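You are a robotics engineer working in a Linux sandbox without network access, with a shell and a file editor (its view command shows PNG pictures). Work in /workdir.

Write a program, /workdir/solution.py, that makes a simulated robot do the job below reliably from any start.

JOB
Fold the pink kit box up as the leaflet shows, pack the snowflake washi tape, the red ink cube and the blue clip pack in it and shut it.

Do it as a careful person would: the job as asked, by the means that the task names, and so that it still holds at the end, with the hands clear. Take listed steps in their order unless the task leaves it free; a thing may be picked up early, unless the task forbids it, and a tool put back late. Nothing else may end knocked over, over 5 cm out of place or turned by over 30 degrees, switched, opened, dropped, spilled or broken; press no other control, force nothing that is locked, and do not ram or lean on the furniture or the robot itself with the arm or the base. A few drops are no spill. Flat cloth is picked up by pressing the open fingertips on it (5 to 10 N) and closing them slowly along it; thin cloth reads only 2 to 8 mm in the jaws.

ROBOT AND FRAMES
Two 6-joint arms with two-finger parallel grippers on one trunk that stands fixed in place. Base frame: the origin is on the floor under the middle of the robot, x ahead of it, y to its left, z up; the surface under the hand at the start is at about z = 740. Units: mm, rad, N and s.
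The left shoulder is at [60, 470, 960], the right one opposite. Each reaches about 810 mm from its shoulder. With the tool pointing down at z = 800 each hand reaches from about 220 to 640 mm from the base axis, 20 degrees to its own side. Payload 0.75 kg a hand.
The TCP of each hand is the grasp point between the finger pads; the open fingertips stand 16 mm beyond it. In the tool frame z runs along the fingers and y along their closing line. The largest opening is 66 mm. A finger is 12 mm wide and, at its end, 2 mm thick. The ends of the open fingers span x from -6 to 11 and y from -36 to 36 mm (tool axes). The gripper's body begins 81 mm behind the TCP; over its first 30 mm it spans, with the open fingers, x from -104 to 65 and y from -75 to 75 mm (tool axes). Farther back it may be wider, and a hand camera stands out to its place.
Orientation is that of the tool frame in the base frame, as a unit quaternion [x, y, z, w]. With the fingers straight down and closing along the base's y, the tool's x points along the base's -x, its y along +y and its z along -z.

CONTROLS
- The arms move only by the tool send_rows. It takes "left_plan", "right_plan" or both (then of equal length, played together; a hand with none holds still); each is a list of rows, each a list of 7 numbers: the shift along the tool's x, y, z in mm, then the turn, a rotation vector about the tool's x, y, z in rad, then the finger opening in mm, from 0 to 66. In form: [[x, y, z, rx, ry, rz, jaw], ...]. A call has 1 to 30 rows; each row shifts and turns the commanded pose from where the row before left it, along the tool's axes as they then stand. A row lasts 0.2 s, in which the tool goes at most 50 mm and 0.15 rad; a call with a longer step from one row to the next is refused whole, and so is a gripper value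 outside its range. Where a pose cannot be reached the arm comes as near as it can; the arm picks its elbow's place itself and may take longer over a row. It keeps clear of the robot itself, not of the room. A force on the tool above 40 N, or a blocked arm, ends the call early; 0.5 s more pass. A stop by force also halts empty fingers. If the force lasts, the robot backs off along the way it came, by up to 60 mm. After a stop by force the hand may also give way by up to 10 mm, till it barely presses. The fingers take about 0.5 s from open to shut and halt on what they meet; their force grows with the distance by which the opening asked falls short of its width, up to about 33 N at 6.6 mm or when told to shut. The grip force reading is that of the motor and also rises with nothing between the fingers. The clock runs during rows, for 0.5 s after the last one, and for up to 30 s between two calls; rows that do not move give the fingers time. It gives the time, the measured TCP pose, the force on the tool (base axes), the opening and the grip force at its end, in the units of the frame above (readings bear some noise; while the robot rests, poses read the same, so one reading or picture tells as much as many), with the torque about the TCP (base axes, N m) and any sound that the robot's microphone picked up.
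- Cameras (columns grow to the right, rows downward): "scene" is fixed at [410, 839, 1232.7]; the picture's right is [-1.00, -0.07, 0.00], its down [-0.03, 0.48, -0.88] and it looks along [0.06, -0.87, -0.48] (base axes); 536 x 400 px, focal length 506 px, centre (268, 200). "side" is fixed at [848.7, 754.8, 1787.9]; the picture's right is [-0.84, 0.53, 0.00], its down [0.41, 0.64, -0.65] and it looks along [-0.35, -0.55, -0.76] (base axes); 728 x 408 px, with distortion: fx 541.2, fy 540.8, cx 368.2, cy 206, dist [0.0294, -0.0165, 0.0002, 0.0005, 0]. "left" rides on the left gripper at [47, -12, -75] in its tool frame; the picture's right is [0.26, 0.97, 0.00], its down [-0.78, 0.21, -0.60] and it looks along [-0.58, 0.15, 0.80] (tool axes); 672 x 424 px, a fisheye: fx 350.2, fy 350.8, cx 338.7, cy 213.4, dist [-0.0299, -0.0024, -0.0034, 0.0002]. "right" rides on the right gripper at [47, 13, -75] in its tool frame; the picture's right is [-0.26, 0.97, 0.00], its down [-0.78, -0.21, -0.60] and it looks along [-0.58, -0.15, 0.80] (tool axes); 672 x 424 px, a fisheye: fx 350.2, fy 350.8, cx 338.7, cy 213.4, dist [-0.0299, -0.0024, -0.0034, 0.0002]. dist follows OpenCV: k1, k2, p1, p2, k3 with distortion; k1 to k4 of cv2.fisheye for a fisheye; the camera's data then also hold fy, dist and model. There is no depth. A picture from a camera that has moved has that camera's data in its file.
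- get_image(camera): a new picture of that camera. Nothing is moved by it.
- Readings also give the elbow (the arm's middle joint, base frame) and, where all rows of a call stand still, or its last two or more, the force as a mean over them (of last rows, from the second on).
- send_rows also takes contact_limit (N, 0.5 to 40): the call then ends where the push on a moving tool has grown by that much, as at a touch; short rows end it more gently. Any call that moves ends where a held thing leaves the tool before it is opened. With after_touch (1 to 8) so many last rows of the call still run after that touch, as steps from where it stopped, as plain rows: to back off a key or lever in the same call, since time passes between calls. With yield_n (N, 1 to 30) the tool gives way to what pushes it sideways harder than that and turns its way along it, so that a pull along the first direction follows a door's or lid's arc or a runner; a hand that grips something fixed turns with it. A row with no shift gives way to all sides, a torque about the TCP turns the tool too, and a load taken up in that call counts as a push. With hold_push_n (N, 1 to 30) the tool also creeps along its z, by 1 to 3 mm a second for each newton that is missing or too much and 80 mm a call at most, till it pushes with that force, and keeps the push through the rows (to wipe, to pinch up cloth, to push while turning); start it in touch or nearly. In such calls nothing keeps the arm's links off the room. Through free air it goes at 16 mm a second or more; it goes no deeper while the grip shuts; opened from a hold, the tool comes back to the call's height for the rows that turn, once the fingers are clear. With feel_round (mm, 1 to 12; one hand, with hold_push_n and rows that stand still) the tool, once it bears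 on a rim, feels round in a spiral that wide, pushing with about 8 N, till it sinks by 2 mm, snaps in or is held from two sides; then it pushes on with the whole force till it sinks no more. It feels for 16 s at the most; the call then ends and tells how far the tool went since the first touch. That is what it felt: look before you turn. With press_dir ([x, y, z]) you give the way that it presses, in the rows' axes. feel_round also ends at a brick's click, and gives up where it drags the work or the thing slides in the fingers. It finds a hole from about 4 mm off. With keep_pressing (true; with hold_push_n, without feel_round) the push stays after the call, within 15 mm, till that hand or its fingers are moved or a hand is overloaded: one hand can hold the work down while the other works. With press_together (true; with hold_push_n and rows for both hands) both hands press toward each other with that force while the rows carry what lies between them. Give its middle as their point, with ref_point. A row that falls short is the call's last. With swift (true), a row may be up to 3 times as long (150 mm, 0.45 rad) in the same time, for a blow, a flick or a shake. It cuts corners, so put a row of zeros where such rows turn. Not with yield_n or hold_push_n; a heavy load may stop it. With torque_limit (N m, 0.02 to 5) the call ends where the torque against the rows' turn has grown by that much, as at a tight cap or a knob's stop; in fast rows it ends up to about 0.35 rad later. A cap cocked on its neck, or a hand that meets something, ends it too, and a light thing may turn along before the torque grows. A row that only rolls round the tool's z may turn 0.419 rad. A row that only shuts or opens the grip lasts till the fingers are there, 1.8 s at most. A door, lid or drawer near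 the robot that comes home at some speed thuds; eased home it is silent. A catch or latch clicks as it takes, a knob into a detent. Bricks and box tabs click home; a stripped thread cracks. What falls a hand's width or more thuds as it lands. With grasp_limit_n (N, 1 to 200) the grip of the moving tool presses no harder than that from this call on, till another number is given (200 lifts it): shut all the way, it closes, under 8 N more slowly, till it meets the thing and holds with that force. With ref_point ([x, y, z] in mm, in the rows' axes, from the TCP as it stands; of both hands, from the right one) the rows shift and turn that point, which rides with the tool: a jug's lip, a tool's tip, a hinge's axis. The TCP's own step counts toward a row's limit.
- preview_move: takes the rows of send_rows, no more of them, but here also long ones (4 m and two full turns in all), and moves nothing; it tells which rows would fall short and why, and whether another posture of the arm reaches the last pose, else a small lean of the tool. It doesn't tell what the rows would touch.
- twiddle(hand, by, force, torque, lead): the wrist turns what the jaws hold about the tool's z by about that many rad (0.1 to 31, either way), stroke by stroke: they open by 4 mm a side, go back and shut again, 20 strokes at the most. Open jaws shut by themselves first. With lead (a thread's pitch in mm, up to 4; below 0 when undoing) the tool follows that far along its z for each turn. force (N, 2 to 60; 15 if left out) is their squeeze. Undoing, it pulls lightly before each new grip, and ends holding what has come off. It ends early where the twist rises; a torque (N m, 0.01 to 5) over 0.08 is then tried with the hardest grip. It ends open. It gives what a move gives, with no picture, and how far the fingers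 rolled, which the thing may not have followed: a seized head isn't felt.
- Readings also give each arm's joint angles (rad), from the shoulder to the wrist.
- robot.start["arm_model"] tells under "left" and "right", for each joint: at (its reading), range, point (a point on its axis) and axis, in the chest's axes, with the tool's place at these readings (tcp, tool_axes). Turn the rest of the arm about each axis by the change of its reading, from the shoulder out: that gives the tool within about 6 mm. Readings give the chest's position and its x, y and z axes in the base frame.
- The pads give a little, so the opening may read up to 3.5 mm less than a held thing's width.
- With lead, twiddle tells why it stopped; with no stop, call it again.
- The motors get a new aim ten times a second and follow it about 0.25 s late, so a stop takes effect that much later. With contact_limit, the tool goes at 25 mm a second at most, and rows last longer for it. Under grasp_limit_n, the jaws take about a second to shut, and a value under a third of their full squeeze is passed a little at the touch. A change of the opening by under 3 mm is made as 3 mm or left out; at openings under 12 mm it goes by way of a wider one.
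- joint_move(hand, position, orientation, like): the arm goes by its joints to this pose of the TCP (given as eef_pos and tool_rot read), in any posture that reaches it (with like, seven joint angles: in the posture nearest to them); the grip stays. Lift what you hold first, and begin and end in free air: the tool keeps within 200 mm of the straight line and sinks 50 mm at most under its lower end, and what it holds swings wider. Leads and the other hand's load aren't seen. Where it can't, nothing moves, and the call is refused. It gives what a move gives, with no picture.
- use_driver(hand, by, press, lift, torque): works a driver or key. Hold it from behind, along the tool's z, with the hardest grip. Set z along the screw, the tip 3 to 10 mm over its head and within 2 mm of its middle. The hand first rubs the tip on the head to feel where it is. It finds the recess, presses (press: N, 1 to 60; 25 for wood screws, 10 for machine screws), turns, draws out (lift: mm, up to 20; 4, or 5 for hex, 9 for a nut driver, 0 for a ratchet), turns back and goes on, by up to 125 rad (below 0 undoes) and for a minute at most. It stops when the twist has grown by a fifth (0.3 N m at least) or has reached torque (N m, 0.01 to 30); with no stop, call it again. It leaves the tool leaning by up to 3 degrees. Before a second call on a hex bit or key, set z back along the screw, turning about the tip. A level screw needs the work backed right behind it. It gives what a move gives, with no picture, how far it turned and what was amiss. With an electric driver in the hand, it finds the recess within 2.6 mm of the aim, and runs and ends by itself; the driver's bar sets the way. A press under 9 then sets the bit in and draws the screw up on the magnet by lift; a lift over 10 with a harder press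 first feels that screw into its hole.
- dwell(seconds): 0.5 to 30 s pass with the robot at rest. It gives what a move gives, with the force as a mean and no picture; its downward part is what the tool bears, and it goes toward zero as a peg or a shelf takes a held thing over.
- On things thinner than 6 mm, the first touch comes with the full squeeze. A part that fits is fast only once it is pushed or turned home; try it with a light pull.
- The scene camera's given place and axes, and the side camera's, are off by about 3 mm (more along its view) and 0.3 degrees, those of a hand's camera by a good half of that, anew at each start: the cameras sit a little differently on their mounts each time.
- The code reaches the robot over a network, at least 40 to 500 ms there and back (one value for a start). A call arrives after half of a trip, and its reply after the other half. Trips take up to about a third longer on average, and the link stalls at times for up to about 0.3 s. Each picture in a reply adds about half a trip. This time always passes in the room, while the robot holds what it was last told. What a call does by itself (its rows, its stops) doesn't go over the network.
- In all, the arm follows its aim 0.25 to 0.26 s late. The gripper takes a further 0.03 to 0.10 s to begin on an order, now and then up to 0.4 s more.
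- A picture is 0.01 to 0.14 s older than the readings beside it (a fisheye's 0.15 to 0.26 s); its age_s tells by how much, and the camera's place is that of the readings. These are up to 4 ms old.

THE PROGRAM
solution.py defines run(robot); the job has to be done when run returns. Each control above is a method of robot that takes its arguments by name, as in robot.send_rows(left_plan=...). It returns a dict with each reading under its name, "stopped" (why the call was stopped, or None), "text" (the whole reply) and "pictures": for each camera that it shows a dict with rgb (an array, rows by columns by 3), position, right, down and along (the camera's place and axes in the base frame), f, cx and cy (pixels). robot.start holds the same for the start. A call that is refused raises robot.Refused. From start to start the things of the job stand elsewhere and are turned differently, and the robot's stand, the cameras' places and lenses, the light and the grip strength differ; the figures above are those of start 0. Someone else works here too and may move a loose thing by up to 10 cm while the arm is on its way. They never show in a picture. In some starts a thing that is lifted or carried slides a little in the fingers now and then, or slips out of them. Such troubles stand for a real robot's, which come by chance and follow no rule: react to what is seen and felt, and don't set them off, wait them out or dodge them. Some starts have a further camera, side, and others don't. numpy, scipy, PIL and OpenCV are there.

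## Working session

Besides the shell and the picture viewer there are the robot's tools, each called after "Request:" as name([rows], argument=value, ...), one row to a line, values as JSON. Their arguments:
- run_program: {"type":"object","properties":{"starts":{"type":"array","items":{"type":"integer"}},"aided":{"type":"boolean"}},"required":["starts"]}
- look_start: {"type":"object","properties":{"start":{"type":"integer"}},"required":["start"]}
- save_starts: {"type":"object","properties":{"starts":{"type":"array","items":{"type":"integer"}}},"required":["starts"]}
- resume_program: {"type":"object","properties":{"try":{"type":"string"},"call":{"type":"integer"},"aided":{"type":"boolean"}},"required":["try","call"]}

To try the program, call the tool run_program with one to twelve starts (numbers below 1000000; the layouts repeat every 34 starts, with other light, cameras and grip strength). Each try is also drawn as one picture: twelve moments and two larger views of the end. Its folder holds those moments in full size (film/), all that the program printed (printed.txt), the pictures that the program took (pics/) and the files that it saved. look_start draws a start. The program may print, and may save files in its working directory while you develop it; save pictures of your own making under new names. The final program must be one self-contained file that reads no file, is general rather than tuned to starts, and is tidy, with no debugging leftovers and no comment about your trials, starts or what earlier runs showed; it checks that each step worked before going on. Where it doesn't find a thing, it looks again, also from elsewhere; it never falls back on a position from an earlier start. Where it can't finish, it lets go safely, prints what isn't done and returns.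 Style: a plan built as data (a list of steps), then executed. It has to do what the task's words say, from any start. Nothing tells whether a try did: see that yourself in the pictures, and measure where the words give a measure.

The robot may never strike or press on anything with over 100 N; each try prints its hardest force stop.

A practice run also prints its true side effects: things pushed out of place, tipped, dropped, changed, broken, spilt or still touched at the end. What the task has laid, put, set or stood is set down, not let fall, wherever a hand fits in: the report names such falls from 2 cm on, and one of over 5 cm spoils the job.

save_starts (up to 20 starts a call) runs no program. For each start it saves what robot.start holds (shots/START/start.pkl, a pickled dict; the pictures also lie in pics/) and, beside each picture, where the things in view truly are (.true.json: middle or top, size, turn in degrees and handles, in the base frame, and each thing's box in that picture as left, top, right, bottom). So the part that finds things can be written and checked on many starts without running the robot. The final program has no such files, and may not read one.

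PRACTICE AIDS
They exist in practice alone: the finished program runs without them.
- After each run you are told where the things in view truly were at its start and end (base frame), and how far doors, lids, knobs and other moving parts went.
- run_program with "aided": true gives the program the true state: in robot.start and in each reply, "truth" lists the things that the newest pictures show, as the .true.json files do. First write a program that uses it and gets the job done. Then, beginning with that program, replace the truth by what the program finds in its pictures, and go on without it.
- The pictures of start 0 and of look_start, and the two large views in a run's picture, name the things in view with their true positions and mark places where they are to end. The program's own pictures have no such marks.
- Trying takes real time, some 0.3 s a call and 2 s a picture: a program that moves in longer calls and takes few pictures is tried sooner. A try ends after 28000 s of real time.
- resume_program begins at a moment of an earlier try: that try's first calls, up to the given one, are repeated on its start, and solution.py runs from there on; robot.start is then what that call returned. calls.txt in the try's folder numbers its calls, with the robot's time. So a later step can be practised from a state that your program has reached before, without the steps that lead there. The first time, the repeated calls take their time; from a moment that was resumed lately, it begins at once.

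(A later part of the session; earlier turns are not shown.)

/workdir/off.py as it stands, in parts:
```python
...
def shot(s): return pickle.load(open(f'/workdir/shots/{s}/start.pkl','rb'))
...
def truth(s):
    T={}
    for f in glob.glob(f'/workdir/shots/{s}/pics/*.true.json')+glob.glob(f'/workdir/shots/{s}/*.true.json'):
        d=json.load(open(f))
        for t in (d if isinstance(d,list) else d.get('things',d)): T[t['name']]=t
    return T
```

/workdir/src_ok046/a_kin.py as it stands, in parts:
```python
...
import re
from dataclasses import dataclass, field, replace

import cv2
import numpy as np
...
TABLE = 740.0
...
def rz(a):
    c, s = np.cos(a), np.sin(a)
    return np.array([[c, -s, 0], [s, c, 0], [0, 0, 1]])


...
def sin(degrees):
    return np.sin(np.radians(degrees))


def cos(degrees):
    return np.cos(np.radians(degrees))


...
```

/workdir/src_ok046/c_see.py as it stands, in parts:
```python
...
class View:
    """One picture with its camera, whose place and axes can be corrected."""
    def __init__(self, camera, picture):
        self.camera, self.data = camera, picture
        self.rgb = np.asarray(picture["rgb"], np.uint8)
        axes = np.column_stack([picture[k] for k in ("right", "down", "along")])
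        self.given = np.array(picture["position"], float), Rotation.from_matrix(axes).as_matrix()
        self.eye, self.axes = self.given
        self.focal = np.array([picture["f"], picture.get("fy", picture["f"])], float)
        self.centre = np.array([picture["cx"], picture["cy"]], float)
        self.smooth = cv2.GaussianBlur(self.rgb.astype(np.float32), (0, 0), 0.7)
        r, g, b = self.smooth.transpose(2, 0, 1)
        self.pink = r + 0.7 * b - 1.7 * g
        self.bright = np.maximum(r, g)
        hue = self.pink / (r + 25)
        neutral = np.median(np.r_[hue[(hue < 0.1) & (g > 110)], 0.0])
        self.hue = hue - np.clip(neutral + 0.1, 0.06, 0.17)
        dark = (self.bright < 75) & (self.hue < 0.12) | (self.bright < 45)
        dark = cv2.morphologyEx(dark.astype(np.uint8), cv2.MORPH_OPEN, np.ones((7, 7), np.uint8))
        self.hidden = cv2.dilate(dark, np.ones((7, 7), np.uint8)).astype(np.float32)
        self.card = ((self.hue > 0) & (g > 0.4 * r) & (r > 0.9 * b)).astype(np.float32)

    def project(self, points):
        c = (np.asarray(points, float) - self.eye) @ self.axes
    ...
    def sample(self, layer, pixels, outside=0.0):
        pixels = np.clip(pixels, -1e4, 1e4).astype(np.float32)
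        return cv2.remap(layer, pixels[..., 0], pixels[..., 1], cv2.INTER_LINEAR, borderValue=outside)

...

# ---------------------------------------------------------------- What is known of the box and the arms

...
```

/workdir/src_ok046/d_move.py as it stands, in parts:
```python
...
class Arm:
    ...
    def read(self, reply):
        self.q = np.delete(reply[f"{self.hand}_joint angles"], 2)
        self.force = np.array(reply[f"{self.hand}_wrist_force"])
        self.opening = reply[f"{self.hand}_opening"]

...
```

View /workdir/v/a.png

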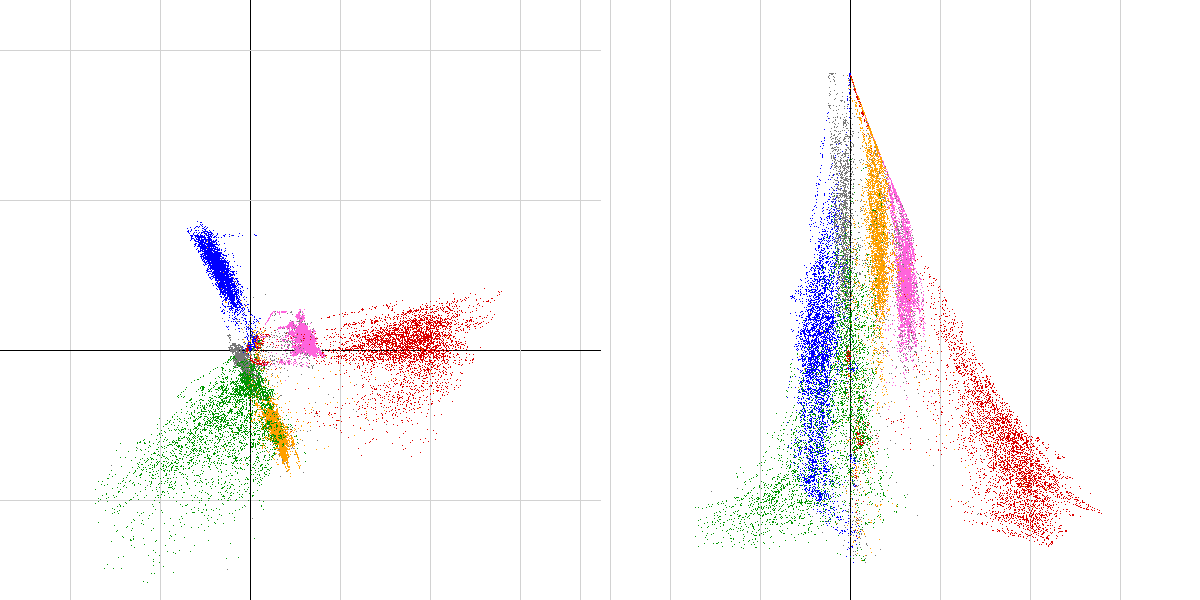

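```bash
cd /workdir && cat >> src/b_box.py <<'E'


# ---------------------------------------------------------------- The goods and their board

@dataclass
class Thing:
    """An upright block or roll, known by its pixels' log ratios of red and of blue to green."""
    size: tuple
    tint: Callable
    round: bool = False

    def outline(self, place, z):
        angles = np.arange(0, 360, 20)
        corners = np.c_[cos(angles), sin(angles)] if self.round else np.array([(1, 1), (-1, 1), (-1, -1), (1, -1)])
        return np.insert(corners * self.size[:2] / 2, 2, 0, 1) @ rz(place[2]).T + [*place[:2], z]

    def margin(self, place, points):
        """How far points lie within the outline; below 0 outside it."""
        local = (np.asarray(points)[..., :2] - place[:2]) @ rz(place[2])[:2, :2]
        return (np.array(self.size[:2]) / 2 - abs(local)).min(-1)


BOARD = "board"
THINGS = {BOARD: Thing((120, 240, 8), lambda red, blue: (blue < -0.1) & (red > 0.0) & (red < 0.35) & (red - blue > 0.22)),
          "washi tape": Thing((42, 42, 19), lambda red, blue: (red < -0.14) & (red + blue < -0.3), round=True),
          "ink cube": Thing((34, 34, 19), lambda red, blue: red > 0.52),
          "clip pack": Thing((50, 30, 19), lambda red, blue: (blue - red > 0.27) & (blue > 0.14) & (red < 0.0))}
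GOODS = [name for name in THINGS if name != BOARD]
E
python - <<'E'
p='src/a_kin.py';s=open(p).read()
s=s.replace("from dataclasses import dataclass, field, replace\n","from dataclasses import dataclass, field, replace\nfrom typing import Callable\n");open(p,'w').write(s)
p='src/c_see.py';s=open(p).read()
s=s.replace("""        self.card = ((self.hue > 0) & (g > 0.4 * r) & (r > 0.9 * b)).astype(np.float32)
""","""        self.card = ((self.hue > 0) & (g > 0.4 * r) & (r > 0.9 * b)).astype(np.float32)
        self.ratios = np.log((r + 8) / (g + 8)), np.log((b + 8) / (g + 8))
""")
s=s.replace("""# ---------------------------------------------------------------- What is known""",'''def match_thing(view, thing, floor, near, span, step):
    """The place within a span where a thing's outline best meets its colour and edges of colour in a view,
    and the shares of its face and of its outline that do."""
    top, half = floor + thing.size[2], int((np.hypot(*thing.size[:2]) / 2 + 3 * thing.size[2]) / step)
    ticks = np.arange(-half - span // step, half + span // step + 1) * step
    grid = np.stack([*np.meshgrid(near[0] + ticks, near[1] + ticks, indexing="ij"), np.full((len(ticks),) * 2, top)], -1)
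    pixels = view.project(grid)
    tint = view.sample(thing.tint(*view.ratios).astype(np.float32), pixels) * (grid[..., 0] > 190) * (grid[..., 0] < 640)
    colour = cv2.GaussianBlur(view.sample(np.dstack([*view.ratios, 0.2 * np.log(view.bright + 8)]), pixels), (0, 0), 1.0)
    edges = np.minimum(np.linalg.norm(np.gradient(colour, axis=(0, 1)), axis=(0, 3)) / 0.12, 1).astype(np.float32)
    fits = []
    for yaw in [0.0] if thing.round else np.arange(0, np.pi, 2 * step / max(thing.size)):
        rays = np.vstack([thing.outline((*near[:2], yaw), z) for z in (floor, top)]) - view.eye
        cast = view.eye + rays * ((top - view.eye[2]) / np.minimum(rays[:, 2:], -20))
        hull = cv2.convexHull((((cast[:, :2] - near[:2]) / step + half) * 16).round()[:, ::-1].astype(np.int32))
        face, rim = np.zeros((2, 2 * half + 1, 2 * half + 1), np.uint8)
        cv2.fillPoly(face, [hull], 255, cv2.LINE_AA, 4)
        cv2.polylines(rim, [hull], True, 255, 1, cv2.LINE_AA, 4)
        filled, edged = (cv2.matchTemplate(layer, (mask / mask.sum()).astype(np.float32), cv2.TM_CCORR)
                         for layer, mask in ((tint, face), (edges, rim)))
        score = np.sqrt(np.maximum(filled, 0)) * (0.2 + edged)
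        i, j = np.unravel_index(score.argmax(), score.shape)
        fits.append((score[i, j], (*grid[i + half, j + half, :2], yaw), filled[i, j], edged[i, j]))
    _, place, filled, edged = max(fits)
    return np.array(place), filled, edged


# ---------------------------------------------------------------- What is known''')
open(p,'w').write(s)
E
cat > t21.py <<'E'
from off import *
N={'snowflake washi tape':'washi tape','red ink cube':'ink cube','blue clip pack':'clip pack'}
R=[];t0=time.time()
for s in range(34):
    st=shot(s);T=truth(s);a,m,b=(np.array(T[n]['centre'][:2]) for n in N)
    G={N[n]:(*T[n]['centre'][:2],np.radians(T[n].get('yaw',0))) for n in N};G[BOARD]=(*(a+b+m)/3,np.arctan2(*(b-a)[::-1])-np.pi/2)
    o=f'{s:2d}'
    for cam in sys.argv[1:]:
        v=View(cam,st['pictures'][cam]);o+=' |'
        for n,th in THINGS.items():
            fl=TABLE+8*(n!=BOARD);k=2 if n==BOARD else 1
            p,f,e=match_thing(v,th,fl,np.array([400,-100.]),400,4*k);p,f,e=match_thing(v,th,fl,p,24*k,k)
            per=np.pi/2 if n=='ink cube' else np.pi;dy=0 if th.round else np.degrees((p[2]-G[n][2]+per/2)%per-per/2)
            o+=f' {np.hypot(*(p[:2]-G[n][:2])):3.0f} {dy:3.0f} {f*100:2.0f}/{e*100:2.0f}'
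    print(o)
print(time.time()-t0)
E
python t21.py scene side right
```

```text
 0 |   4   0 67/46   3   0 33/39   4 -11 64/56   4  -3 69/43 |   7   0 75/43   9   0 23/38   8  18 76/57   9  -5 67/45 |   9  -2 77/57   7   0 34/77   9  -2 75/86  10  -0 78/94
 1 |   3  -1 69/50   6   0 37/48  10 -15 72/58   7 -13 73/48 |   2  -1 75/40   1   0 17/28   1   3 75/59   1   6 66/48 |  92 -44 22/37 447   0  0/ 0 456  44  0/ 0  14   1  8/62
 2 |  14  -0 71/55  19   0 44/48  16   9 72/63  14 -13 69/56 |   3  -0 72/44   4   0 33/36   4  -7 74/58   3   1 58/46 | 106   1 20/40 467   0  0/ 0 523   1  0/ 0  51 -77  1/55
 3 |  13  -0 68/39   8   0 47/45  14   8 60/60  18  10 67/46 |   2  -0 78/57   3   0 35/63   3   1 73/70   4   1 62/75 |  15  -0 69/46  14   0 19/58  14   1 62/80  15   1 70/91
 4 |   2  -1 71/59   1   0 42/67   2  -5 63/71   2  -0 77/83 |   8  -1 73/39  11   0 22/32   9  -8 74/55   9   2 67/41 | 108   0 13/35 551   0  0/ 0 494   2  0/ 0 427  16  0/ 0
 5 |   9  -0 61/48  16   0 40/40   8  -7 61/57   7   1 76/60 |   3  -0 79/53   4   0 35/63   4  -0 79/85   6   3 76/75 | 129 -18  4/35 413   0  0/ 0 269 -26  0/46 497  -5  0/ 0
 6 |  12   0 61/47  14   0 45/50  13  14 65/59  16  -7 83/48 |   4   0 14/36   3   0 22/44   3   1 62/68   3  -0 71/67 | 180  33  2/36 540   0  0/ 0 468  25  0/ 0 391  39  0/ 0
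 7 |   4  -0 71/57   4   0 31/59   7 -17 68/63   4 -13 42/56 |   2  -1 44/35   3   0  7/27  24  24 15/30   4   2 64/58 |  13  -2 75/47  11   0 32/83  12  -1 72/90  16  -0 61/91
 8 |  10  -1 74/45  13   0 32/45  19 -12 79/61   2 -74 45/42 |   0  -1 82/63   1   0 31/71   0  -1 75/82   0  -1 52/83 |   6   2 72/50   4   0 27/66   6   2 72/87   8   1 68/91
 9 |   9   0 60/31  22   0 32/29   7 -24 67/49   6  -6 70/50 |  64  -1 57/29   4   0 23/30   4 -13 76/58   4  -4 67/35 |  22  -4 71/55  25   0 35/80  19  -3 71/91  16  -4 78/83
10 |   9  -0 71/52  11   0 23/49   8  -0 68/62   9  -1 67/74 |   6  -0 73/45   7   0 29/40   6  -3 73/60   6   8 73/44 |   9  -1 60/41   7   0  9/38   7  -0 81/95   8  -1 70/96
11 |   7  -1 76/55   7   0 33/64   7  -5 71/71   9  -1 57/55 |   2  -1 72/47   5   0 33/45   3  -1 73/68   4   3 73/63 |  32 -13 51/36  11   0 36/94  10   2 69/74   6  89  1/70
12 |   7  -0 75/67   9   0 28/67   7   3 73/74   8  -1 31/74 |   5  -1 72/40   5   0 29/40   6 -18 78/59   6  -6 69/56 |  23   5 79/53  15   0 25/61  21   5 78/83  28   3 70/97
13 |   3  -1 75/57   6   0 32/65   4  -7 70/69   9  -2 38/51 |  50   0 70/41   4   0 13/50   4  -2  2/35 685  12  0/ 0 |  15   0 71/36  12   0 28/53  13  -1 72/82  15  -2 51/60
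14 |  13   0 71/40   8   0 36/37  14   5 68/61  11   7 68/50 |   3  -1 82/54   1   0 17/58   1   4 75/66   1   0 49/65 |  24  -2 59/38  31   0 34/69  27   1 73/89  24  -2  1/56
15 |  13   1 69/36  16   0 34/33  15 -14 67/50  15  -7 66/47 |  10  -1 53/23  23   0  6/14  24  -7 44/25  18   5 44/23 |  18  -1 82/65  18   0 30/70  17  -4 82/89  17  -2 72/99
16 |   4   0 75/62   3   0 32/67   2  -4 67/67   5  -3 68/79 |   6   0 75/47   7   0 30/44   6   2 79/69   7   6 67/59 |  18   0 78/50  13   0 33/83  14  -1 74/83  15   2 66/81
17 |   6  -1 68/47  11   0 46/62  25   7 62/54   9 -31 60/43 |   8   0 77/35  13   0 13/23  11  11 71/43  11  23 51/30 |  10   0 72/56  10   0 28/62   9   0 75/84   9  -1 72/94
18 |  19  -1 70/47  24   0 38/39  21  11 73/56  21   8 72/51 |   7  -1 65/35   9   0 23/25   9  27 70/44   7  15 68/36 |  22   1 64/46  15   0 29/56  15   2 76/82  15   1 68/79
19 |   6  -1 68/45   9   0 36/39   6  14 66/57   7   9 74/54 |   5  -1 78/28  16   0 10/18  12  11 70/41  11  14 45/32 |  25   3 79/43  25   0 30/66  24   6 76/89  23   2 33/81
20 |   8  -0 71/51   9   0 26/54   9  -6 65/67   8  -1 73/75 |   1  -0 21/26  39   0  1/15  31  40  3/22  13 -86 41/32 |  49  -1 30/45   7   0 22/45   5  -6  0/61  17  87 44/74
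21 |   1  -0 70/61   0   0 44/71   1   5 64/70   2   8 59/57 |   4  -0 66/47   8   0 40/44   3 -22 72/56   4  -5 76/61 |  15  -1 63/50  14   0 36/81  14   0 70/85  15  -3 58/60
22 |   4  -0 73/42   2   0 29/37   4  -6 61/54   2   6 51/37 |   6  -0 81/41   6   0 14/51   6  -2 76/73   5   1 18/70 |   7   2 79/53   8   0 30/70   6  -2 76/77   5  -0 62/88
23 |   1  -0 67/47   9   0 40/54   9  -5 62/67   0   6 59/40 |  10  -0 73/49  10   0 33/50  10   6 79/64  12  -8 72/54 |  18  -0 79/52  17   0 26/62  17   2 71/88  16  -1 77/97
24 |   9   0 70/39   9   0 33/44  14   5 64/53  10  17 52/36 |   2  -1 82/48   3   0 16/53   4   2 79/79   3   2 64/80 |  47  -6 32/43  18   0 12/35  12  -7 12/57  17 -89 43/70
25 |   6  -0 66/45  31   0 28/34  13   7 73/62   8  19 69/53 |   6  -0 50/29   8   0 12/35   5   0 26/39  25  72 43/31 |  15  -4 75/55  16   0 36/81  14  -1 69/94  14  -3 65/89
26 |   4  -1 67/37  17   0 20/22  12 -13 47/45   4 -71 61/47 |   5  -1 80/57   4   0 33/66   5  -0 81/83   6   2 71/76 |   8  -2 59/45  10   0 42/95   8  -0 83/93  21  -7 24/52
27 |  11  -0 76/59  12   0 31/66   9  -4 67/67  10  -4 62/77 |   7  -0 79/41  13   0 22/30  12  -7 77/57  10   1 61/52 |  12  -1 79/57  10   0 33/65  11  -4 76/83  11  -2 56/95
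28 |   2  -1 74/45   1   0 35/47   4  -9 70/59   1  -2 54/57 |   5   0 70/40   4   0 32/52   4  -5 71/66   3   0 49/44 |  15  51 48/44 448   0  0/-0   9   1  6/68   9   0 56/77
29 |   8  -0 73/61  11   0 40/65   7   7 68/68   8  -2 70/80 |   8  -0 63/38  30   0 11/34   9  -0 78/65  10  -2 70/65 |   7  -3 69/47  10   0 33/70   5  -4 76/90   3  -4 13/59
30 |  10   0 69/48  13   0 38/50  11   7 68/59  15  13 76/44 |   2   0 56/36   2   0 21/45   2   4 75/66 483  16  0/ 0 |  24   6 80/67  25   0 29/68  20   4 73/90  23   4 76/99
31 |  19  -0 64/48  25   0 38/55  33  -4 70/70  26   6 78/49 |   1  -0 74/46   1   0 26/56   0   1 77/78   1   2 83/83 |  50 -20 39/38  40   0  7/30 525 -18  0/ 0  14   2 83/91
32 |   1  -0 76/62   1   0 33/69   1  -4 70/74   2   4 59/75 |   2  -0 67/40  40   0  5/42   3  12 77/57   3   6 66/51 |  18   1 68/45  17   0 27/60  14  -0 81/90  13  -1 12/66
33 |   2  -0 70/59   2   0 36/60   2 -12 63/63   2  -2 75/74 |  12  -0 67/32  18   0 18/22  19  24 69/43  17 -13 62/30 |  69 -75 14/32 787   0  0/ 0   9  -3 63/81   4  -4 74/94
98.90613794326782
```

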